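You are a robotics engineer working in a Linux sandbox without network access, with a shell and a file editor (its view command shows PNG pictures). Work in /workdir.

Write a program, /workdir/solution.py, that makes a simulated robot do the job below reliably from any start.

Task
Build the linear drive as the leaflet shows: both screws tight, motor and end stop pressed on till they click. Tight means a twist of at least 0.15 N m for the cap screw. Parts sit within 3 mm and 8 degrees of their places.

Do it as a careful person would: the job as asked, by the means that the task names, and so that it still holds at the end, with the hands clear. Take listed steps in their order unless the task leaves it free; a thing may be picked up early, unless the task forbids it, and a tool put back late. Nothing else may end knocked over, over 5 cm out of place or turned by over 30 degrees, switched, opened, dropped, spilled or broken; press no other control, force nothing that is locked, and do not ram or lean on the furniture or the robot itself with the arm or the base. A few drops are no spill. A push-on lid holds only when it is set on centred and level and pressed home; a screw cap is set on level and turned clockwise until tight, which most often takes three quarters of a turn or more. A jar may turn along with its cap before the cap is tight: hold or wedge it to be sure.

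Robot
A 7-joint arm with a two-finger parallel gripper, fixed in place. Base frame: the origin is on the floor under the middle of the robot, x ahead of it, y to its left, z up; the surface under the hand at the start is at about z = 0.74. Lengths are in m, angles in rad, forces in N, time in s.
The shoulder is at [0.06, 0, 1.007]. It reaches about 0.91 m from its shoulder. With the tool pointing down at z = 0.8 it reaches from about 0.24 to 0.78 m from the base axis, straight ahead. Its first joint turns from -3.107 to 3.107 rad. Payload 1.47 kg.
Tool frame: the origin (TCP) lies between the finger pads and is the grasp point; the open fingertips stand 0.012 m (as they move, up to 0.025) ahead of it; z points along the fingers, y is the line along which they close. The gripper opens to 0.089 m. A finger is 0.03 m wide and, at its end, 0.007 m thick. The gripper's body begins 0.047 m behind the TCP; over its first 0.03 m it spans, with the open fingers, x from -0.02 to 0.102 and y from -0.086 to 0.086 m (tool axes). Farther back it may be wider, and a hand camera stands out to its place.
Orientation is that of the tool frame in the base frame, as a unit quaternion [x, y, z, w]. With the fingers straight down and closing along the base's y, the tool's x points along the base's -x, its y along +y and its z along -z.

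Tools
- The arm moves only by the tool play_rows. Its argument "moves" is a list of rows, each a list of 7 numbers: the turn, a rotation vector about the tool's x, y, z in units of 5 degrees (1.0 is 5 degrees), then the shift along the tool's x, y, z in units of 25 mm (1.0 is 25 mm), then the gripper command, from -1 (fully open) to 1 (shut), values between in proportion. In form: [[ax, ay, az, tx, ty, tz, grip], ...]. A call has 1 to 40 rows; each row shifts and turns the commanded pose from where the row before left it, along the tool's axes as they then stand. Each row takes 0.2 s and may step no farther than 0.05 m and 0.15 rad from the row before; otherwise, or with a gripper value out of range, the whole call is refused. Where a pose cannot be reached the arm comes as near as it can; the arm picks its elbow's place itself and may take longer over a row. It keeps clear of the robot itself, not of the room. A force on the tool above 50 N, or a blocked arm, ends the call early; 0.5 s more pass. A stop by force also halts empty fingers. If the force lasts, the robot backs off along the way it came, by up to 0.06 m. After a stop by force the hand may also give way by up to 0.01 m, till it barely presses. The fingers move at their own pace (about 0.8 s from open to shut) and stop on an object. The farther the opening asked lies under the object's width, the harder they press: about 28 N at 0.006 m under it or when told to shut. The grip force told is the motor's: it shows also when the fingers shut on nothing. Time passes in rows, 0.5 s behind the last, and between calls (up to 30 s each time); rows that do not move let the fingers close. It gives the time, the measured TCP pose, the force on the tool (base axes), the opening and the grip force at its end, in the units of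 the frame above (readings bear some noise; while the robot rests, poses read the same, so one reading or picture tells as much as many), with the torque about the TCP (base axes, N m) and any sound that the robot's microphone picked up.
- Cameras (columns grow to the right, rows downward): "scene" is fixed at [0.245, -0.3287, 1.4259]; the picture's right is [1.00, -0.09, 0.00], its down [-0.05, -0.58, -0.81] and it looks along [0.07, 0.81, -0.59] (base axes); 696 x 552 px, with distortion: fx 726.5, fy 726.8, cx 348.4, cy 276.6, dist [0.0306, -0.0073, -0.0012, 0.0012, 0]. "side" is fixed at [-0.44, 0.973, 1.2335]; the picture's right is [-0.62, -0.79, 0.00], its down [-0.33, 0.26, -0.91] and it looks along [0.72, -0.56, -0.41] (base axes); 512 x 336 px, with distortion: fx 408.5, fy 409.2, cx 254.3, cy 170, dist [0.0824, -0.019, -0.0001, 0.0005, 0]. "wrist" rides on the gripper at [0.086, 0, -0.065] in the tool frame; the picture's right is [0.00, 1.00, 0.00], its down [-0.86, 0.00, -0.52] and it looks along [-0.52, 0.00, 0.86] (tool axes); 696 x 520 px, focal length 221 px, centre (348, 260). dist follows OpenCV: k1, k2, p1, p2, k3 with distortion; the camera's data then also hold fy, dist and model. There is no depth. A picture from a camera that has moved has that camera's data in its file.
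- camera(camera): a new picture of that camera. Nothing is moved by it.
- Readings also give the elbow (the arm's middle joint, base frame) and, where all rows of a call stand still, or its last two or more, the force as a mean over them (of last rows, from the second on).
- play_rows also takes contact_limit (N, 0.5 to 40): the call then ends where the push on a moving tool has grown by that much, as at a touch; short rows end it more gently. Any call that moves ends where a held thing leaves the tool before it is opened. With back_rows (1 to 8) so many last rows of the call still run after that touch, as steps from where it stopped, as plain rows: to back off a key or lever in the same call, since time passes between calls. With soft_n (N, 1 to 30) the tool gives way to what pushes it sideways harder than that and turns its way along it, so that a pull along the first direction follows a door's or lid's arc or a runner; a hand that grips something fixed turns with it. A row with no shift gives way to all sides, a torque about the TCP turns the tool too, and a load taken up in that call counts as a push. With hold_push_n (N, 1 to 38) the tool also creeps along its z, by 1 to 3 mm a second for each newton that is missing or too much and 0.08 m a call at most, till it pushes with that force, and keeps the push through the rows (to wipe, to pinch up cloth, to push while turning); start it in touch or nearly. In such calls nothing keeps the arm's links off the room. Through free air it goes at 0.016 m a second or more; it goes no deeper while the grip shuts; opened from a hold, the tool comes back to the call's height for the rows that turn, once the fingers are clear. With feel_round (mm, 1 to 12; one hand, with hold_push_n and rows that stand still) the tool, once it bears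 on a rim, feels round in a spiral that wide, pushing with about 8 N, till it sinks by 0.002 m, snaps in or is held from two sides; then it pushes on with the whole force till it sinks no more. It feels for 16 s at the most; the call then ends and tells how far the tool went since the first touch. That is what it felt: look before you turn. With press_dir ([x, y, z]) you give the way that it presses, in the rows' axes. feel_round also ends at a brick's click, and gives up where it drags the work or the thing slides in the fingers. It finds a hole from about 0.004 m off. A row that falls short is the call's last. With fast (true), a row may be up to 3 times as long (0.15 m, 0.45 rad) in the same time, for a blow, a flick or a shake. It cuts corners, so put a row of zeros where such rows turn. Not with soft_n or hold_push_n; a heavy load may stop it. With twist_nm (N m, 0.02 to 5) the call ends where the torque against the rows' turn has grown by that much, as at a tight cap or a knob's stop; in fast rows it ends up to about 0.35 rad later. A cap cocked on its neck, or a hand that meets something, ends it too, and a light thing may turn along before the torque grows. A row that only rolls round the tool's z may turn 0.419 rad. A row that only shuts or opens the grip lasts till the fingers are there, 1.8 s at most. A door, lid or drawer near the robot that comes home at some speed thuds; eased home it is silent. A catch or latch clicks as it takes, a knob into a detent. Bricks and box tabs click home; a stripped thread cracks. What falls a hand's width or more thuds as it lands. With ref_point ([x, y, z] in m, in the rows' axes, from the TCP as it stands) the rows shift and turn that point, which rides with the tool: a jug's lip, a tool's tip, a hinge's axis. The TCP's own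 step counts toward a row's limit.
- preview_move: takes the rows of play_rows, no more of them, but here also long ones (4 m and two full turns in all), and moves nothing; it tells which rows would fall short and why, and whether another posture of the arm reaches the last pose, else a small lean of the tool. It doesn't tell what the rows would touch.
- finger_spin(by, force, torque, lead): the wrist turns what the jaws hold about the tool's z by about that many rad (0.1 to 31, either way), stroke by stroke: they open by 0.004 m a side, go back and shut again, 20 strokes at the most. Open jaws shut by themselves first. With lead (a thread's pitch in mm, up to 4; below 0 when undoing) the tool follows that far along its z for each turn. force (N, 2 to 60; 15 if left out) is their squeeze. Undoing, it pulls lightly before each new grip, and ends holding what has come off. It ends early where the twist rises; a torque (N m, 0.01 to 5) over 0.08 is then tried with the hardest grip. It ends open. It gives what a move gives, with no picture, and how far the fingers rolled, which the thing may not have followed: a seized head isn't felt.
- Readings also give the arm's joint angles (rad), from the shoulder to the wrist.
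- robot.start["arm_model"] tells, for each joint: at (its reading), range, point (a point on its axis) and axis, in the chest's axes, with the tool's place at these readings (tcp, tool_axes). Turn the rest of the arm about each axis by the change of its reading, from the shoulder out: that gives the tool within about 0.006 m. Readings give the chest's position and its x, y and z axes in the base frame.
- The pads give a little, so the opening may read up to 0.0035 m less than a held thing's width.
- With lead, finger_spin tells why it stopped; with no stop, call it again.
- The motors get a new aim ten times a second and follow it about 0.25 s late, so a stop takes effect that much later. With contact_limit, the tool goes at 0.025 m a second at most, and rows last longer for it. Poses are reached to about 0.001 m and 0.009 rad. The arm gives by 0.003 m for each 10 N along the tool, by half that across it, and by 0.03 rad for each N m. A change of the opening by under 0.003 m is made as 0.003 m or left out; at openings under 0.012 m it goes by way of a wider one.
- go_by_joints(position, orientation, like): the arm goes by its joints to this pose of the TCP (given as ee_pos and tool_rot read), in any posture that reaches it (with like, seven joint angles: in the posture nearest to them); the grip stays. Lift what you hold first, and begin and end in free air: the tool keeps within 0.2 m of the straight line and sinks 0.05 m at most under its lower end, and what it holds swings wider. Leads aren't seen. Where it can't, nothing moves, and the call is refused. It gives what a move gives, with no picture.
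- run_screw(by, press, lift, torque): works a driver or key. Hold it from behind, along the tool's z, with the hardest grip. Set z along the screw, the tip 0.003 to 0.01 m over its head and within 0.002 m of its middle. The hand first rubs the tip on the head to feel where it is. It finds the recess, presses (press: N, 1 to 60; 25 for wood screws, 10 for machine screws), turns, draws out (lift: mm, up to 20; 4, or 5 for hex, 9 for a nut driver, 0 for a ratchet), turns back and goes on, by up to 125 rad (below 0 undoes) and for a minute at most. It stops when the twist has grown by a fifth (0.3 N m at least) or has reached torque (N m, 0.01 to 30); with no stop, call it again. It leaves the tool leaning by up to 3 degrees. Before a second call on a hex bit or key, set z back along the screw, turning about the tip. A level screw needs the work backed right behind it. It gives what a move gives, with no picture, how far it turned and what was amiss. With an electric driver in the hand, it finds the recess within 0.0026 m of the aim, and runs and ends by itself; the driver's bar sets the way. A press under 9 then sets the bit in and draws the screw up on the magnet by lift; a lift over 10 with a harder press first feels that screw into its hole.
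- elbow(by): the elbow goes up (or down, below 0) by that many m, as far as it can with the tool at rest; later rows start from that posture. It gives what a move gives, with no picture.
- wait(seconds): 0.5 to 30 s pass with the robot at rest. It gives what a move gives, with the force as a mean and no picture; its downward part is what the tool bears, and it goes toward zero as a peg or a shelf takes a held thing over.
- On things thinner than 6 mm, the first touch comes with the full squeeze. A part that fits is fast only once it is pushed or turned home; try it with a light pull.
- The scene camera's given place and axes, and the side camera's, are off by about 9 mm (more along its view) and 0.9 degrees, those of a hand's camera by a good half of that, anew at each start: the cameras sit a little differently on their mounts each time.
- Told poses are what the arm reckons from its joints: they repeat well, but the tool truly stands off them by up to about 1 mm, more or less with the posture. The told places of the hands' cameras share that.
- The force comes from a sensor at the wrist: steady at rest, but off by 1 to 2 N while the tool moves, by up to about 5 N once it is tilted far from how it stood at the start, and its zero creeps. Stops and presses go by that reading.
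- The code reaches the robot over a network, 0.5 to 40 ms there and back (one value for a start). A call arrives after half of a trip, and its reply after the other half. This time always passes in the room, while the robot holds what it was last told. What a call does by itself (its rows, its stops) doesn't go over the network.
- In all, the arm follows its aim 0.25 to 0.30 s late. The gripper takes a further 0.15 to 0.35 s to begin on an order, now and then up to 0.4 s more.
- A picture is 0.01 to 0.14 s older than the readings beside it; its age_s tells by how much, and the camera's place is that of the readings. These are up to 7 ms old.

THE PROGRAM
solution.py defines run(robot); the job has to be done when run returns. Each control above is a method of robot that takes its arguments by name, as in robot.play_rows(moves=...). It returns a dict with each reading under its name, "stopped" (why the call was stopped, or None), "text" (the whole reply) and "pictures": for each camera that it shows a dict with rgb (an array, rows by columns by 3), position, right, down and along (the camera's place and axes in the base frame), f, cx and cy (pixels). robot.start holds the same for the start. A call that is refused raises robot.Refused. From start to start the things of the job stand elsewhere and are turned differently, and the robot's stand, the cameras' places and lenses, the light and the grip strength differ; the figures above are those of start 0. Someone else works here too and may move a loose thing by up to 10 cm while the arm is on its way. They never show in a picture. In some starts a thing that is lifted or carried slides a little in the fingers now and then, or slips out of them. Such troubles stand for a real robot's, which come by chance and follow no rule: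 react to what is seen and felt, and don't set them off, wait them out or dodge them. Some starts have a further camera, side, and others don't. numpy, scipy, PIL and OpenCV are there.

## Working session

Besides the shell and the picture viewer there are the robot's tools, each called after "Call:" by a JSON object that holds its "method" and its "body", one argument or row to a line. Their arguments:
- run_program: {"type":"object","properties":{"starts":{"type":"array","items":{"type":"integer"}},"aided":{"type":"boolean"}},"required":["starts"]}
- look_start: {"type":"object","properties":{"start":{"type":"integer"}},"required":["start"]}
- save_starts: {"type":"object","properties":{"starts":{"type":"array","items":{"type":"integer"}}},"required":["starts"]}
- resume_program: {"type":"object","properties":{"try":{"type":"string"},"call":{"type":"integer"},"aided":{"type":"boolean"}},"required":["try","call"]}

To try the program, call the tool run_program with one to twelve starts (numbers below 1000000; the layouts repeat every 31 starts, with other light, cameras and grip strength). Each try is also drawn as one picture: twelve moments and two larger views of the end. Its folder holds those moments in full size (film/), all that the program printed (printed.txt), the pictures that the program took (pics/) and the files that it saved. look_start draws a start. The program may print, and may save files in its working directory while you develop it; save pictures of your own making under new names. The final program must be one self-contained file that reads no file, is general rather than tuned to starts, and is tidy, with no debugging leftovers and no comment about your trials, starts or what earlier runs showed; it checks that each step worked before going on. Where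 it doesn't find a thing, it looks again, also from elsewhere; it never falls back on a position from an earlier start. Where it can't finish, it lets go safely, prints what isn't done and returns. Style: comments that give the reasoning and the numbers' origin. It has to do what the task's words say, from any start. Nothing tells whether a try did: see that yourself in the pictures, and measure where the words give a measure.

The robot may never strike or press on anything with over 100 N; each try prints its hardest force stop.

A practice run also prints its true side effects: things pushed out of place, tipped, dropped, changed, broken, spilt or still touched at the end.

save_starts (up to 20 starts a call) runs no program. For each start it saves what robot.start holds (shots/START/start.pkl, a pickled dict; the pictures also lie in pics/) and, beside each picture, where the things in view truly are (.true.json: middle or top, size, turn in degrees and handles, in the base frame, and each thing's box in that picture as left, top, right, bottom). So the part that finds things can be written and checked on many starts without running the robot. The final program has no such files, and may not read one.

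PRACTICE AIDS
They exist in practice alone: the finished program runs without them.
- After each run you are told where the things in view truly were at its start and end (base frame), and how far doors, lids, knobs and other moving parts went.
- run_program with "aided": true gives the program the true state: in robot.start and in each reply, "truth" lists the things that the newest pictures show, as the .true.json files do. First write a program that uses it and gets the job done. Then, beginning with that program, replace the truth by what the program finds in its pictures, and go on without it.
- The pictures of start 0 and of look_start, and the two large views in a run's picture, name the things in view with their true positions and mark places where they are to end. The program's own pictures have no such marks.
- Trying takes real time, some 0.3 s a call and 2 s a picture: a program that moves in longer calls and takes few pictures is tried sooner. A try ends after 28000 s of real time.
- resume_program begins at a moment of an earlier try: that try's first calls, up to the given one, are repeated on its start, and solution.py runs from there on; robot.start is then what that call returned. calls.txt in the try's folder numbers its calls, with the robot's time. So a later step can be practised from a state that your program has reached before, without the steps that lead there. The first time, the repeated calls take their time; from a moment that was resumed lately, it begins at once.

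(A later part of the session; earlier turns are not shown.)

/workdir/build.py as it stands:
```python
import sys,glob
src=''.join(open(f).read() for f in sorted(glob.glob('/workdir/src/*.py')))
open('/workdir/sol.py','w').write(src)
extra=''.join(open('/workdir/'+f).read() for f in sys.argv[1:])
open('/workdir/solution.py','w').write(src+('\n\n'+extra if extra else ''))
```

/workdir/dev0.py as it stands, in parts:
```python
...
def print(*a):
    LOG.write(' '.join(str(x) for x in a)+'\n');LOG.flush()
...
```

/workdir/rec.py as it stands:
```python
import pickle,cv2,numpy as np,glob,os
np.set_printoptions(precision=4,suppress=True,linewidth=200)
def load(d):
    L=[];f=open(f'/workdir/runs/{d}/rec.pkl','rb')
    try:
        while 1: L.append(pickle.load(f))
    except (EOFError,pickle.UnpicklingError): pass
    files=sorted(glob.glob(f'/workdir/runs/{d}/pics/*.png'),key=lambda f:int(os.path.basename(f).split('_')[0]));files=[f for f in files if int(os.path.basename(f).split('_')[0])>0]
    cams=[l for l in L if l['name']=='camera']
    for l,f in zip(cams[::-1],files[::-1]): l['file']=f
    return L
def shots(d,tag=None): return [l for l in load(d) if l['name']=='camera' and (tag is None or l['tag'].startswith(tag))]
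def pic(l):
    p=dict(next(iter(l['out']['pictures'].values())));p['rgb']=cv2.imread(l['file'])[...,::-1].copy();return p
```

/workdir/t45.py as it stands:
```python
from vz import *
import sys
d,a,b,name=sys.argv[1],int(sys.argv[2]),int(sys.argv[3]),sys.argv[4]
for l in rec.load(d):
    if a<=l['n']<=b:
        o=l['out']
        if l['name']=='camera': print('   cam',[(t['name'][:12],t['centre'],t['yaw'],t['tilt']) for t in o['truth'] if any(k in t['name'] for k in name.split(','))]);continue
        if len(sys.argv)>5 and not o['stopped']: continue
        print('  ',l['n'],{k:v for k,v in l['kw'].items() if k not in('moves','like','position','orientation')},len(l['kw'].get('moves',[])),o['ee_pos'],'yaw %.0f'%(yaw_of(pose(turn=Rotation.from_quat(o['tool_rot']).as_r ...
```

```bash
cd /workdir && python t45.py 040_start229 312 360 "spindle,gear wheel" | cut -c1-260 | head -70; python - <<'E'
import rec
for l in rec.load('040_start229'):
    if 318<=l['n']<=324 and l['name']!='camera':
        print(l['n'],l['name'],l['kw'] if l['name']!='play_rows' else (len(l['kw']['moves']),l['kw']['moves'][0]),l['out']['text'][:600])
E
```

```text
   cam [('white gear w', [0.29, 0.53, 0.774], 147.0, 0), ('short thread', [0.291, 0.532, 0.842], 30.0, 1)]
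   313 {} 2 [0.2903, 0.5304, 0.9418] yaw 75 [0.2, -0.9, -2.5]  
   314 {'contact_limit': 12} 12 [0.2897, 0.5296, 0.9422] yaw 16 [-0.1, 0.1, -2.4]  
   315 {'contact_limit': 3} 31 [0.2897, 0.5291, 0.9389] yaw 16 [-0.3, 0.2, -1.4]  stopped in row 6: 
   cam [('white gear w', [0.291, 0.53, 0.774], 94.0, 1), ('short thread', [0.292, 0.53, 0.842], -30.0, 1)]
   317 {} 2 [0.2899, 0.5293, 0.9426] yaw 16 [-0.1, -0.1, -2.1]  
   318 {'contact_limit': 10} 4 [0.2897, 0.5289, 0.9726] yaw 16 [0.1, -0.4, -2.6]  
   cam [('white gear w', [0.291, 0.53, 0.773], 94.0, 0), ('short thread', [0.292, 0.53, 0.875], -30.0, 1)]
   320 {} 2 [0.2897, 0.5288, 0.9773] yaw 16 [-0.2, -0.5, -2.3]  
   321 {} 0 [0.4583, 0.4448, 0.9785] yaw -15 [0.2, 0.0, -2.0]  
   322 {} 1 [0.4587, 0.4452, 0.9786] yaw -15 [-0.1, -0.2, -2.6]  
   323 {} 2 [0.4587, 0.4458, 0.975] yaw -15 [-0.6, -0.5, 7.6]  
   324 {'contact_limit': 10} 4 [0.4583, 0.4451, 0.9968] yaw -15 [-0.2, -0.9, -2.4]  
   cam [('white gear w', [0.291, 0.53, 0.773], 94.0, 0), ('short thread', [0.466, 0.443, 0.9], -60.0, 3)]
   326 {} 0 [0.4589, 0.4454, 0.979] yaw -15 [-0.2, -0.2, -1.8]  
   327 {} 1 [0.4588, 0.4453, 0.9787] yaw -15 [-0.2, -0.3, -2.2]  
   328 {} 2 [0.4586, 0.4456, 0.9749] yaw -15 [-0.5, -1.3, 7.7]  
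   329 {'contact_limit': 10} 4 [0.4581, 0.4449, 0.997] yaw -15 [0.0, -0.6, -2.6]  
   cam [('white gear w', [0.291, 0.53, 0.773], 94.0, 0), ('short thread', [0.465, 0.443, 0.9], -60.0, 3)]
   331 {} 0 [0.4581, 0.4453, 0.9785] yaw -15 [-0.5, -0.4, -2.5]  
   332 {} 1 [0.4583, 0.445, 0.9783] yaw -15 [-0.4, -0.5, -2.5]  
   333 {} 2 [0.4591, 0.446, 0.9747] yaw -15 [-0.8, -1.0, 6.1]  
   334 {'contact_limit': 10} 4 [0.459, 0.445, 0.9976] yaw -15 [-0.2, -0.5, -2.2]  
   cam [('white gear w', [0.291, 0.53, 0.773], 94.0, 0), ('short thread', [0.466, 0.443, 0.901], -60.0, 3)]
   336 {} 0 [0.4583, 0.4449, 0.9792] yaw -15 [-0.3, -0.6, -1.8]  
   337 {} 1 [0.4583, 0.445, 0.9783] yaw -15 [-0.4, -0.7, -2.3]  
   338 {} 2 [0.4589, 0.4459, 0.9744] yaw -15 [-1.0, -1.0, 7.1]  
   339 {'contact_limit': 10} 5 [0.4589, 0.4446, 0.9976] yaw -15 [0.1, -0.5, -2.3]  
   cam [('white gear w', [0.291, 0.53, 0.773], 94.0, 0), ('short thread', [0.466, 0.442, 0.901], -60.0, 3)]
   341 {} 0 [0.459, 0.4451, 0.9791] yaw -15 [-0.4, -0.7, -2.0]  
   342 {} 1 [0.4589, 0.4449, 0.9788] yaw -15 [-0.4, -0.7, -2.2]  
   343 {} 2 [0.458, 0.4458, 0.9742] yaw -15 [-0.9, -0.6, 7.4]  
   344 {'contact_limit': 10} 5 [0.4585, 0.4455, 0.9972] yaw -15 [0.1, -0.5, -2.2]  
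   cam [('white gear w', [0.291, 0.53, 0.773], 94.0, 0), ('short thread', [0.465, 0.442, 0.901], -60.0, 3)]
   346 {} 0 [0.4584, 0.4453, 0.978] yaw -15 [-0.5, -0.8, -2.2]  
   347 {} 1 [0.4583, 0.4452, 0.978] yaw -15 [-0.2, -0.5, -2.1]  
   348 {} 2 [0.4589, 0.4459, 0.974] yaw -15 [-0.9, -1.4, 6.6]  
   349 {'contact_limit': 10} 5 [0.4584, 0.4446, 0.9975] yaw -15 [-0.1, -0.7, -2.6]  
   cam [('white gear w', [0.291, 0.53, 0.773], 94.0, 0), ('short thread', [0.465, 0.441, 0.901], -60.0, 3)]
   351 {} 0 [0.4591, 0.445, 0.9785] yaw -15 [0.0, -0.4, -2.3]  
   352 {} 1 [0.4589, 0.4448, 0.9781] yaw -15 [-0.2, -0.5, -2.6]  
   353 {} 2 [0.4582, 0.4461, 0.9737] yaw -15 [-0.8, -1.2, 5.5]  
   354 {'contact_limit': 10} 5 [0.4579, 0.4449, 0.9975] yaw -15 [0.0, -0.6, -2.1]  
   cam [('white gear w', [0.291, 0.53, 0.773], 94.0, 0), ('short thread', [0.465, 0.441, 0.902], -60.0, 3)]
   356 {} 0 [0.4582, 0.4452, 0.9788] yaw -15 [0.0, -0.7, -2.2]  
   357 {} 1 [0.4581, 0.445, 0.9786] yaw -15 [0.0, -0.5, -2.2]  
   358 {} 2 [0.4587, 0.4458, 0.9733] yaw -15 [-0.8, -1.2, 6.4]  
   cam [('white gear w', [0.291, 0.53, 0.773], 94.0, 0), ('short thread', [0.466, 0.442, 0.878], -60.0, 3)]
   360 {'contact_limit': 12} 2 [0.4585, 0.4453, 0.9733] yaw -15 [-0.9, -0.5, 5.9]  
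318 play_rows (4, [2.2222270751341524e-18, -4.258089860800127e-18, 1.6278820210591951e-16, 0.008032730678613209, 0.0002870831571540518, -0.3999192328722204, 1.0]) time_s: 415.7
ee_pos: [0.2897, 0.5289, 0.9726]
tool_rot: [0.991, 0.135, 0.009, -0.001]
ft_force: [0.1, -0.4, -2.6]
ft_torque: [0.07, 0.02, 0.01]
gripper_width: 0.0155
finger_force: 27.6
joint angles: [1.082, 0.351, 0.103, 1.576, -0.054, 1.206, 0.927]
elbow: [0.1258, 0.1349, 1.264]
joints allow a turn about the tool's z of: [2.269, -4.189]
chest position: [-0.0003, 0.0, 1.0069]
chest axes: [[1.0, 0.0, 0.0], [0.0, 1.0, 0.0], [0.0, 0.0, 1.0]]
320 play_rows (2, [6.624455398909886e-19, -2.9284771621290663e-18, -3.182018097695285e-16, 0.004173058163503551, 0.00012096957736407177, -0.23281024886079305, 1.0]) time_s: 417.6
ee_pos: [0.2897, 0.5288, 0.9773]
tool_rot: [0.991, 0.135, 0.009, -0.001]
ft_force: [-0.2, -0.5, -2.3]
ft_torque: [0.08, -0.03, 0.0]
gripper_width: 0.0155
finger_force: 28.1
joint angles: [1.08, 0.347, 0.103, 1.566, -0.054, 1.218, 0.927]
elbow: [0.125, 0.1339, 1.2651]
joints allow a turn about the tool's z of: [2.269, -4.189]
chest position: [-0.0003, 0.0, 1.0069]
chest axes: [[1.0, 0.0, 0.0], [0.0, 1.0, 0.0], [0.0, 0.0, 1.0]]
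321 go_by_joints {'position': [0.45842857497806844, 0.4450308036871057, 0.9783968707800805], 'orientation': [0.9912799237244501, -0.13134863116512815, 0.010506495096892778, 0.0011240430038756005], 'like': [0.8472907532515906, 0.4269085683294619, -0.00025632828480559724, 1.4449448937070921, -0.019587698914951927, 1.2598881412280194, 1.1164986010237503]} time_s: 418.6
ee_pos: [0.4583, 0.4448, 0.9785]
tool_rot: [0.991, -0.132, 0.008, 0.002]
ft_force: [0.2, 0.0, -2.0]
ft_torque: [0.0, 0.03, -0.01]
gripper_width: 0.0155
finger_force: 27.6
joint angles: [0.885, 0.429, -0.051, 1.442, 0.003, 1.265, 1.105]
elbow: [0.1692, 0.1299, 1.252]
chest position: [-0.0003, 0.0, 1.0069]
chest axes: [[1.0, -0.0001, 0.0], [0.0001, 1.0, -0.0001], [0.0, 0.0001, 1.0]]
322 play_rows (1, [0.0, 0.0, 0.0, 0.0, 0.0, 0.0, 1.0]) time_s: 419.3
ee_pos: [0.4587, 0.4452, 0.9786]
tool_rot: [0.991, -0.131, 0.009, 0.001]
ft_force: [-0.1, -0.2, -2.6]
mean force: [0.01, -0.35, -2.49]
ft_torque: [0.04, 0.0, 0.01]
gripper_width: 0.0155
finger_force: 27.4
joint angles: [0.885, 0.429, -0.049, 1.44, 0.005, 1.265, 1.101]
elbow: [0.17, 0.1299, 1.2511]
joints allow a turn about the tool's z of: [2.094, -4.363]
chest position: [-0.0003, 0.0, 1.0069]
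chest axes: [[1.0, 0.0, 0.0], [0.0, 1.0, 0.0], [0.0, 0.0, 1.0]]
323 play_rows (2, [0.0016403948217456096, 0.03453467130301417, 0.007089053224391589, -0.016840805853057805, 0.009525045053182524, 0.4478999676210149, 1.0]) time_s: 420.3
ee_pos: [0.4587, 0.4458, 0.975]
tool_rot: [0.991, -0.131, 0.015, -0.002]
ft_force: [-0.6, -0.5, 7.6]
ft_torque: [0.05, 0.08, 0.01]
gripper_width: 0.0155
finger_force: 27.7
joint angles: [0.888, 0.422, -0.051, 1.464, -0.003, 1.236, 1.108]
elbow: [0.1678, 0.1291, 1.2531]
joints allow a turn about the tool's z of: [2.094, -4.363]
chest position: [-0.0004, -0.0001, 1.0069]
chest axes: [[1.0, 0.0, 0.0001], [0.0, 1.0, 0.0001], [-0.0001, -0.0001, 1.0]]
324 play_rows (4, [3.78520590597622e-20, 1.9027324145902457e-17, 5.881555469607754e-17, 0.011688583260545855, -0.0031592712544951476, -0.39981670303590455, 1.0]) time_s: 422.2
ee_pos: [0.4583, 0.4451, 0.9968]
tool_rot: [0.991, -0.131, 0.013, 0.003]
ft_force: [-0.2, -0.9, -2.4]
ft_torque: [0.15, -0.01, 0.0]
gripper_width: 0.0155
finger_force: 28.2
joint angles: [0.887, 0.422, -0.049, 1.4, -0.003, 1.311, 1.108]
elbow: [0.1678, 0.1291, 1.2531]
joints allow a turn about the tool's z of: [2.094, -4.363]
chest position: [-0.0003, 0.0, 1.0069]
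chest axes: [[1.0, 0.0, 0.0], [0.0, 1.0, 0.0], [0.0, 0.0, 1.0]]
```

```bash
cd /workdir && for s in 217 241; do echo == $s; grep -n -A14 "STEP.*carriage" runs/040_start$s/log.txt | cut -c1-200; done; echo == 208; grep -n -A14 "STEP.*carriage" runs/039_start208/log.txt | cut -c1-200; cat fin.py; python fin.py 040
```

```text
== 217
131:STEP 686 the carriage
132-686 1077s INSTALL carriage
133-  686 1077s pick carriage [0.5764 0.4342 0.7567] w 40 lean -38 cost 0.2
134-   picked w 0.0402 F 27 err (0.0 0.5 -0.3|-12 tilt 0/0) share 0.56
135-    710 1115s hold err (-1.0 0.9 0.2|-12 tilt 0/0) 
136-    715 1127s inserted h 0.1 lean -38 guide (-0.5 0.6 -0.6|0 tilt 0/0)
137-    inspect True 0.49 seat (0.1 -0.4 -0.3|-12 tilt 0/0)
138-STEP 719 the motor
139-719 1134s INSTALL motor
140-  719 1134s pick motor [0.4473 0.4987 0.778 ] w 37 lean 0 cost 0.2
141-   picked w 0.0378 F 28 err (-0.2 0.1 -0.0|0 tilt 0/0) share 0.74
142-    738 1157s hold err (0.0 1.1 0.2|0 tilt 0/0) 
143-    748 1169s inserted h 1.4 lean 0 guide (-0.4 0.6 -0.6|0 tilt 0/0)
144-      press 25 [ 0.3  0.  -1.8] [-5.08 -7.1  20.79] snap None
145-      press 1 [-0.1 -0.1  0.1] [1.4  2.45 0.52] None None
== 241
180:STEP 960 the carriage
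181-960 1516s INSTALL carriage
182-  960 1516s pick carriage [0.4632 0.2229 0.7567] w 40 lean -38 cost 0.1
183-   picked w 0.0400 F 26 err (0.3 -0.0 -0.3|1 tilt 0/0) share 0.55
184-    980 1543s hold err (1.2 -0.3 -0.1|4 tilt 0/2) 
185-    988 1558s inserted h 0.7 lean -38 guide (0.8 -0.0 -0.6|-0 tilt 0/0)
186-    inspect True 0.43 seat (0.6 -0.7 -0.3|4 tilt 0/0)
187-STEP 992 the motor
188-992 1565s INSTALL motor
189-  992 1565s pick motor [0.5044 0.0766 0.778 ] w 37 lean 0 cost 0.2
190-   picked w 0.0382 F 26 err (-0.1 0.0 0.0|0 tilt 0/0) share 0.72
191-    1013 1593s hold err (0.3 0.7 -0.1|0 tilt 0/0) 
192-    1019 1601s inserted h 1.3 lean -0 guide (0.6 -0.0 -0.6|-0 tilt 0/0)
193-      press 25 [ 0.9  0.1 -1.9] [-6.49 -9.5  20.6 ] snap None
194-      press 1 [-0.2 -0.2 -0.1] [ 1.51 -2.04  0.96] None None
== 208
195:STEP 1069 the carriage
196-1069 1706s INSTALL carriage
197-  1069 1706s pick carriage [ 0.4722 -0.0974  0.7567] w 40 lean -38 cost 0.1
198-   picked w 0.0401 F 28 err (-0.7 0.2 -0.3|2 tilt 0/0) share 0.57
199-    1089 1740s hold err (-0.4 -0.9 0.1|5 tilt 0/0) 
200-    1099 1756s inserted h 0.3 lean -38 guide (-1.2 -0.9 -0.6|-1 tilt 0/0)
201-    inspect True 0.45 seat (-0.7 -0.3 -0.3|6 tilt 0/0)
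202-STEP 1103 the motor
203-1103 1764s INSTALL motor
204-  1103 1764s pick motor [0.7308 0.1959 0.778 ] w 37 lean -15 cost 0.2
205-   picked w 0.0377 F 28 err (-0.5 -0.1 -0.0|0 tilt 0/0) share 0.76
206-    1123 1791s hold err (0.1 -0.6 0.2|0 tilt 0/0) 
207-    1131 1800s hold err (-0.8 -0.7 0.1|0 tilt 0/0) 
208-    1138 1806s hold err (-0.6 0.2 0.3|0 tilt 0/1) 
209-    1143 1812s inserted h 1.4 lean -15 guide (-0.8 0.1 -0.6|-0 tilt 0/0)
# final places in the housing's frame from the last truths of aided runs
from vz import *
import glob,sys
for d in sorted(glob.glob(f'runs/{sys.argv[1]}_start*'),key=lambda d:int(d.split('start')[1])):
    d=d.split('/')[1];L=[l for l in rec.load(d) if l['name']=='camera' and l['out'].get('truth')]
    last={}
    for l in L[-12:]:
        names={t['name'] for t in l['out']['truth']}
        for n in names: last[n]=[t for t in l['out']['truth'] if t['name']==n]
    if 'gear housing' not in last: print(d,'?');continue
    h=last['gear housing'][0];H=upright(h['centre'],np.radians(h['yaw']));o=[]
    for n,x in (('short threaded spindle',-20),('yellow end stop',-20),('green nut carriage',-20),('red buffer ring',-20),('large orange ball bearing',-20),('black motor',32.5)):
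        for t in last.get(n,[]):
            p=apply(inv(H),t['centre'])*1e3-[x,0,0];o.append('%s %4.1f %4.1f z%.1f'%(n.split()[-1][:4],p[0],p[1],t['centre'][2]*1e3))
    print(d,' | '.join(o))
040_start205 spin -1.0  2.0 z842.0 | stop -2.0  3.0 z929.0 | carr  0.0  1.0 z835.0 | ring  0.0  1.0 z813.0 | bear  0.0  1.0 z802.0 | moto  0.5  0.0 z815.0
040_start211 spin -0.5  0.7 z842.0 | stop -0.5  0.7 z929.0 | carr -1.2  1.4 z835.0 | ring -0.5  0.7 z813.0 | bear -0.5  0.7 z802.0 | moto  0.0  0.0 z815.0
040_start217 spin -1.2  0.0 z841.0 | stop -1.2  0.0 z928.0 | carr -1.2  0.0 z835.0 | ring -0.5  0.7 z813.0 | bear -1.2  0.0 z802.0 | moto  0.0  0.0 z815.0
040_start218 spin -0.5  0.7 z841.0 | stop -0.5  0.7 z928.0 | carr  0.2  1.4 z835.0 | ring  0.2  1.4 z813.0 | bear -0.5  0.7 z802.0 | moto  0.7  0.7 z815.0
040_start219 spin -0.5  2.1 z842.0 | stop -0.5  3.5 z929.0 | carr  0.2  1.4 z835.0 | ring -0.5  0.7 z813.0 | bear -0.5  0.7 z802.0 | moto  0.7  0.7 z815.0
040_start220 spin -0.5  0.7 z842.0 | stop -1.2  1.4 z929.0 | carr -1.2  1.4 z835.0 | ring -0.5  0.7 z813.0 | bear -0.5  0.7 z802.0 | moto  0.0  0.0 z815.0
040_start221 spin -0.5  0.7 z841.0 | stop  0.2  1.4 z928.0 | carr  0.2  1.4 z835.0 | ring  0.2  0.0 z813.0 | bear  0.2  0.0 z802.0 | moto  0.7 -0.7 z815.0
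040_start229 spin 187.6 55.9 z898.0 | stop 292.9 -183.8 z749.0 | carr 37.0 -154.1 z757.0 | ring 116.9 -232.6 z745.0 | bear -175.9 -44.5 z746.0 | moto 340.1 -109.6 z778.0
040_start231 spin  0.2  0.0 z841.0 | stop  0.2  1.4 z928.0 | carr -0.5  0.7 z835.0 | ring  0.2  0.0 z813.0 | bear  0.2  0.0 z802.0 | moto  0.7 -0.7 z815.0
040_start237 spin -0.5  0.7 z841.0 | stop -0.5  0.7 z928.0 | carr -0.5  0.7 z835.0 | ring -0.5  0.7 z813.0 | bear -0.5  0.7 z802.0 | moto  0.0  0.0 z815.0
040_start241 spin -0.5  0.7 z842.0 | stop -1.2  1.4 z929.0 | carr  0.2  1.4 z835.0 | ring  0.9  0.7 z813.0 | bear  0.9  0.7 z802.0 | moto  0.7  0.7 z815.0
040_start246 spin -1.0  1.0 z842.0 | stop -1.0  2.0 z929.0 | carr -1.0  1.0 z835.0 | ring -1.0  0.0 z813.0 | bear -1.0  0.0 z802.0 | moto  0.5  0.0 z815.0
```

```bash
cd /workdir && cat vz.py | cut -c1-240; python - <<'E'
import rec,cv2,numpy as np
L=rec.load('040_start229')
ims=[cv2.imread(l['file']) for l in L if l['name']=='camera' and l['n'] in (218,224,228,325)]
print([l['n'] for l in L if l['name']=='camera' and 200<l['n']<230])
ims=[cv2.resize(i[60:400,178:518],None,fx=2,fy=2,interpolation=cv2.INTER_CUBIC) for i in ims]
cv2.imwrite('v/a.png',np.vstack([np.hstack(ims[:2]),np.hstack(ims[2:])]))
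E
```

```text
import numpy as np,cv2,pickle,rec,mont,st
from sol import *
np.set_printoptions(precision=3,suppress=True,linewidth=200)
MOUNT = pose((0.086, 0, -0.065), turn_of(np.array([[0, -0.8557, -0.5174], [1, 0, 0], [0, -0.5174, 0.8557]])))
NAMES={'small black ball bearing':'black bearing','white gear wheel':'gear','brass pinion':'pinion','short threaded spindle':'spindle','blue housing cover':'cover','large orange ball bearing':'orange bearing','red buffer ring':'ring','bronz
def true_things(T):
    out=[]
    for t in T:
        n=NAMES.get(t['name'])
        if not n: continue
        p=upright([*t['centre'][:2],t['foot_top_z'][0]],np.radians(t['yaw']))
        if n=='housing': p=p@pose([0,0,-.005])
        if n=='half nut': p=p@pose([-.0075,0,0])
        out.append(Thing(n,p));out[-1].t=t
    return out
def mkshot(p,rd,mount=MOUNT):
    R=np.c_[p['right'],p['down'],p['along']]@MOUNT[:3,:3].T
    c=pose(rd['ee_pos'],turn_of(R))
    return Shot(p,c,mount,[Thing('hand',c,hand_shape(round(rd['gripper_width']*1000)))])
def survey(s,mount=MOUNT,tag=None,run='021'): return [mkshot(rec.pic(l),l['last'],mount) for l in rec.shots(f'{run}_start{s}',tag)]
def oldmount(s):
    c=np.load(f'cal{s}.npy');return pose([.0862,0,-.0644],turn_of(MOUNT))@pose(c[:3],c[3:])
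def geoshots(mount): 
    out=[]
    for l in pickle.load(open('geo.pkl','rb')): s=mkshot(l['pic'],l['rd'],mount);s.tag=l['tag'];out.append(s)
    return out
def overlay(shot,things,others=(),focus=None,size=400,half=None,dots=True):
    f=focus or things[0]
    c=shot.project(f.middle);h=half or np.abs(shot.project(apply(f.pose,np.vstack(f.shape.hulls)))-c).max()*1.2+3
    k=size/(2*h);A=np.array([[k,0,size/2-k*c[0]],[0,k,size/2-k*c[1]]])
    im=cv2.warpAffine(np.uint8(np.clip(255*(shot.image[...,::-1]/255)**.7,0,255)),A,(size,size),flags=cv2.INTER_CUBIC)
    if dots:
      for t in things:
        e=Edges(shot,t,[o for o in list(others)+list(things) if o is not t])
        for u in e.lay(t.pose)[0]@A[:,:2].T+A[:,2]: cv2.circle(im,(round(u[0]*4),round(u[1]*4)),4,(255,0,255),-1,cv2.LINE_AA,2)
    return im
def best(shots,t,n,others=()):
    sc=[]
    for s in shots:
        e=Edges(s,t,others);p=s.project(t.middle)
        sc.append(len(e.points)/max(norm(s.camera[:3,3]-t.middle),.12)**1.5*(((p>25)&(p<s.bounds-25)).all()))
    return [shots[i] for i in np.argsort(sc)[::-1][:n]]
def fixed(p):
    return Shot(p,pose(p['position'],turn_of(np.c_[p['right'],p['down'],p['along']])),np.eye(4))
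def true_H(TT):
    for n,off in (('housing',(0,0,0)),('spindle',(.16,.06,.005)),('key',(.255,-.035,.004))):
        for t in TT:
            if t.name==n: return t.pose@pose(-np.array(off))
pal=np.array([(120,160,120),(70,100,70),(255,255,255),(130,130,130),(0,0,0),(30,50,30),(255,0,0),(255,150,100),(0,255,0),(0,0,255),(0,128,255),(0,255,255),(0,110,160),(0,70,100),(255,0,255),(200,150,200)],np.uint8)
import json,glob
def run_start(d):
    L=rec.load(d);s=dict(L[0]['out']);s['pictures']={}
    for f in glob.glob(f'/workdir/runs/{d}/pics/000_*.json'):
        p=json.load(open(f));p['rgb']=cv2.imread(f[:-4]+'png')[...,::-1].copy();s['pictures'][f.split('_')[-1][:-5]]=p
    return s,L
def run_shots(d,a=0,b=10**6,mount=None):
    """shots of a run between calls a and b, with truth"""
    s,L=run_start(d);T=pose(s['ee_pos'],Rotation.from_quat(s['tool_rot']).as_rotvec());told=inv(T)@camera_pose(s['pictures']['wrist']);out=[]
    if mount is None:
        mount=told
        for l in open(f'/workdir/runs/{d}/log.txt'):
            if 'mount [' in l:
                v=np.array(l.split('mount')[1].replace('[',' ').replace(']',' ').split(),float);mount=told@pose(v[:3]*MM,v[3:]*DEG)
    for l in L:
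        if l['name']=='camera' and a<=l['n']<=b:
            p=rec.pic(l);c=pose(l['last']['ee_pos'],turn_of(camera_pose(p)@inv(told)))
            sh=Shot(p,c,mount,[Thing('hand',c,hand_shape(round(l['last']['gripper_width']*1000)))]);sh.n=l['n'];sh.truth=l['out'].get('truth') or [];out.append(sh)
    return out
def all_truth(shots): return true_things(list({(t['name'],tuple(t['centre'])):t for s in shots for t in s.truth}.values()))
def labelled(shot,t,size=200,half=45):
    c=shot.project(t.middle);k=size/(2*half);A=np.array([[k,0,size/2-k*c[0]],[0,k,size/2-k*c[1]]])
    return np.vstack([overlay(shot,[t],size=size,half=half,dots=False),cv2.warpAffine(pal[shot.labels],A,(size,size),flags=cv2.INTER_NEAREST)])
def find(name,S,K,c,r,turns=None,top=None):
    f=Search(name,S,K,c,r,top).roughly(turns)
    if not f: return 0,None
    if f[0][1].shape.size<.1: settle(f[0][1],S,K,2*MM,spin=f[0][1].upright)
    return f[0]
def drops(d):
    F=open(f'/workdir/runs/{d}/drops.pkl','rb');out=[]
    try:
        while 1: out.append(pickle.load(F))
    except EOFError: return out
[204, 211, 218, 224, 228]
```

View /workdir/v/a.png

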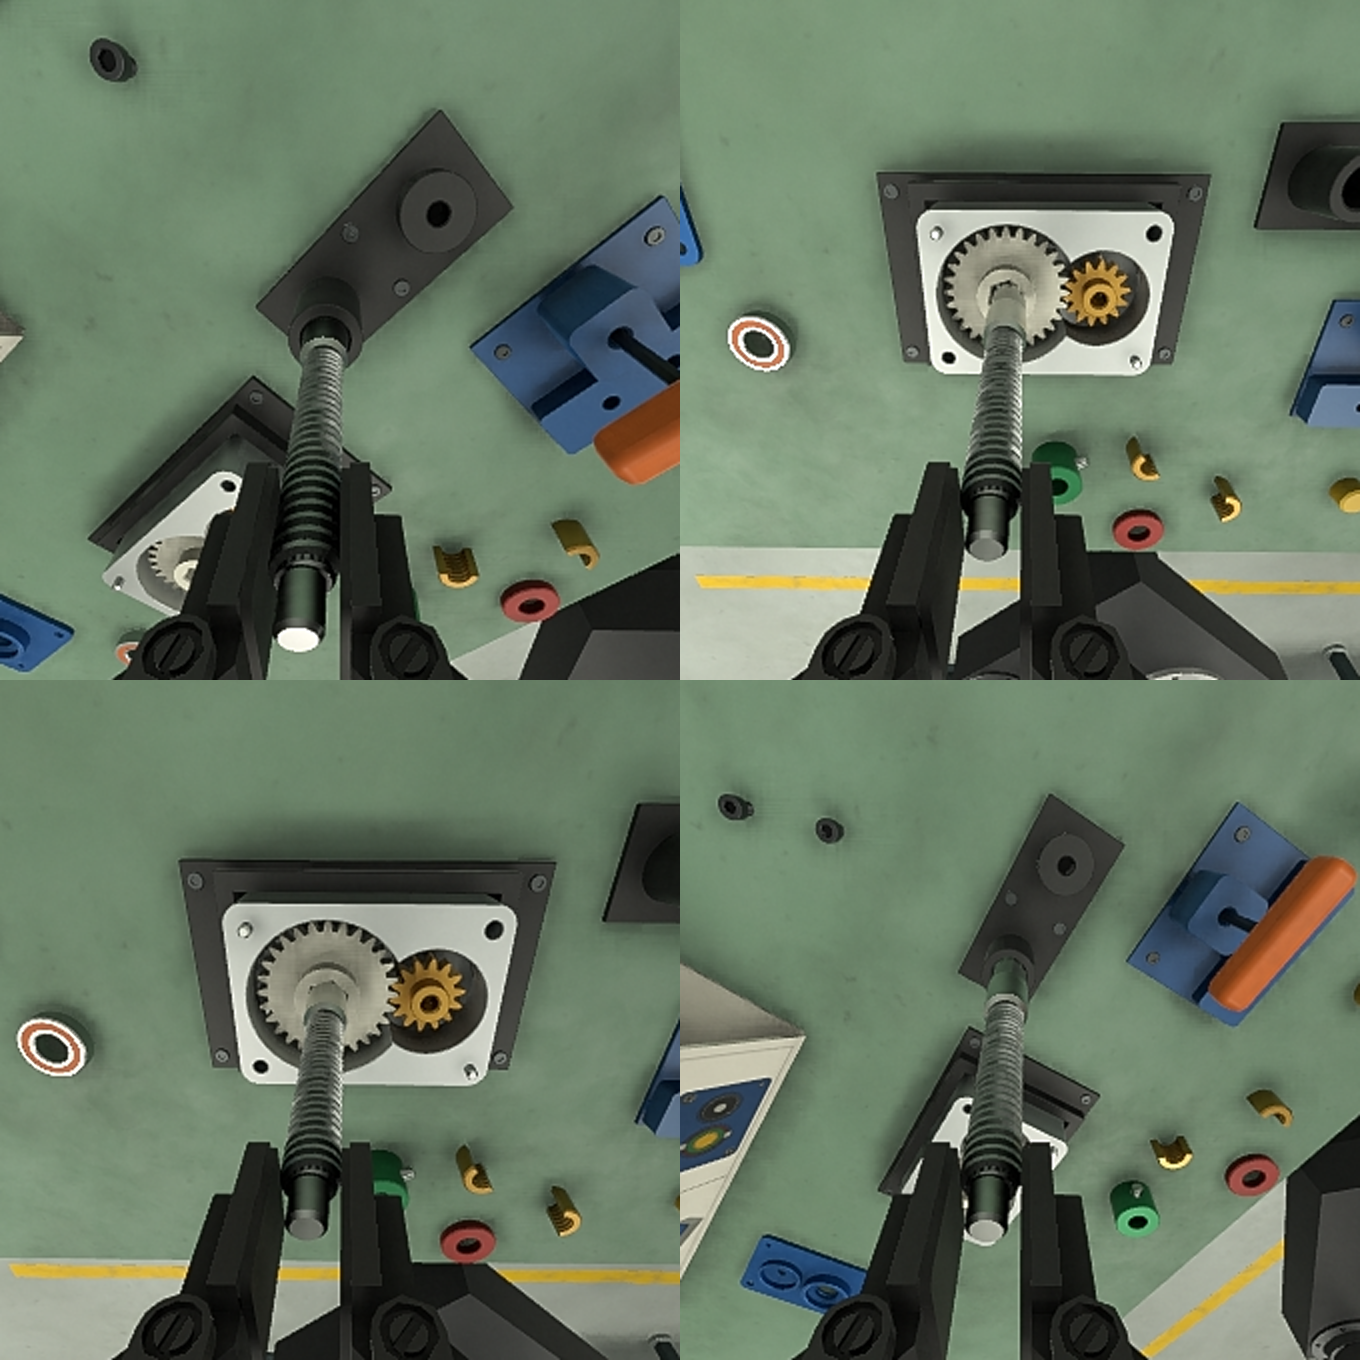

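```bash
cd /workdir && cat t49.py | cut -c1-250; python build.py
```

```text
from vz import *
import sys,re,glob,inspect,sol
src=inspect.getsource(Likeness.follow).replace('np.r_[-120:-40:2, -40:21]','np.arange(-40,21)');import textwrap
ns=dict(vars(sol));exec(textwrap.dedent(src),ns);old=ns['follow']
cnt={}
for d in [x.split('/')[1] for p in sys.argv[1:] for x in sorted(glob.glob('runs/'+p))]:
    if not glob.glob(f'runs/{d}/pics/*1_wrist.png'): continue
    picks=[]
    for l in open(f'runs/{d}/log.txt'):
        m=re.match(r'\s*(\d+) \d+s pick (.*?) \[',l)
        if m: picks.append([int(m.group(1)),m.group(2),[]])
        m=re.match(r'\s*(\d+) \d+s hold err',l)
        if m: picks[-1][2].append(int(m.group(1)))
    S={s.n:s for s in []}
    s0,L=run_start(d);cams=[l['n'] for l in L if l['name']=='camera']
    for n,name,hs in picks:
        if not hs: continue
        k=[c for c in cams if c>n][1];hs=hs[:3]+hs[3::8][:3]
        shots=run_shots(d,k,k)+[run_shots(d,h,h)[0] for h in hs]
        s=shots[0];TT=true_things(s.truth);c=[t for t in TT if t.name==name]
        if not c: continue
        t=min(c,key=lambda t:norm(t.middle-s.carrier[:3,3]))
        if t.t['tilt']>3 or norm(t.middle-s.carrier[:3,3])>.09: continue
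        O=[o for o in TT if o is not t and o.name in LOOSE];fit(t,[s],O,free=(1,1,0,0,0,0));Lk=Likeness(s,t,O);ha=hb=inv(s.carrier)@t.pose
        for sh in shots[1:]:
            ha=old(Lk,ha,sh);hb=Lk.follow(hb,sh);cnt[name]=cnt.get(name,0)+1
            if norm(ha-hb)>1e-6:
                tt=[x for x in sh.truth if NAMES.get(x['name'])==name];e=lambda h:min(((apply(sh.carrier@h,t.shape.middle)-x['centre'])*1e3 for x in tt),key=norm).round(1) if tt else None
                print(d,name,sh.n,'old',e(ha),'new',e(hb),flush=True)
print(cnt)
```

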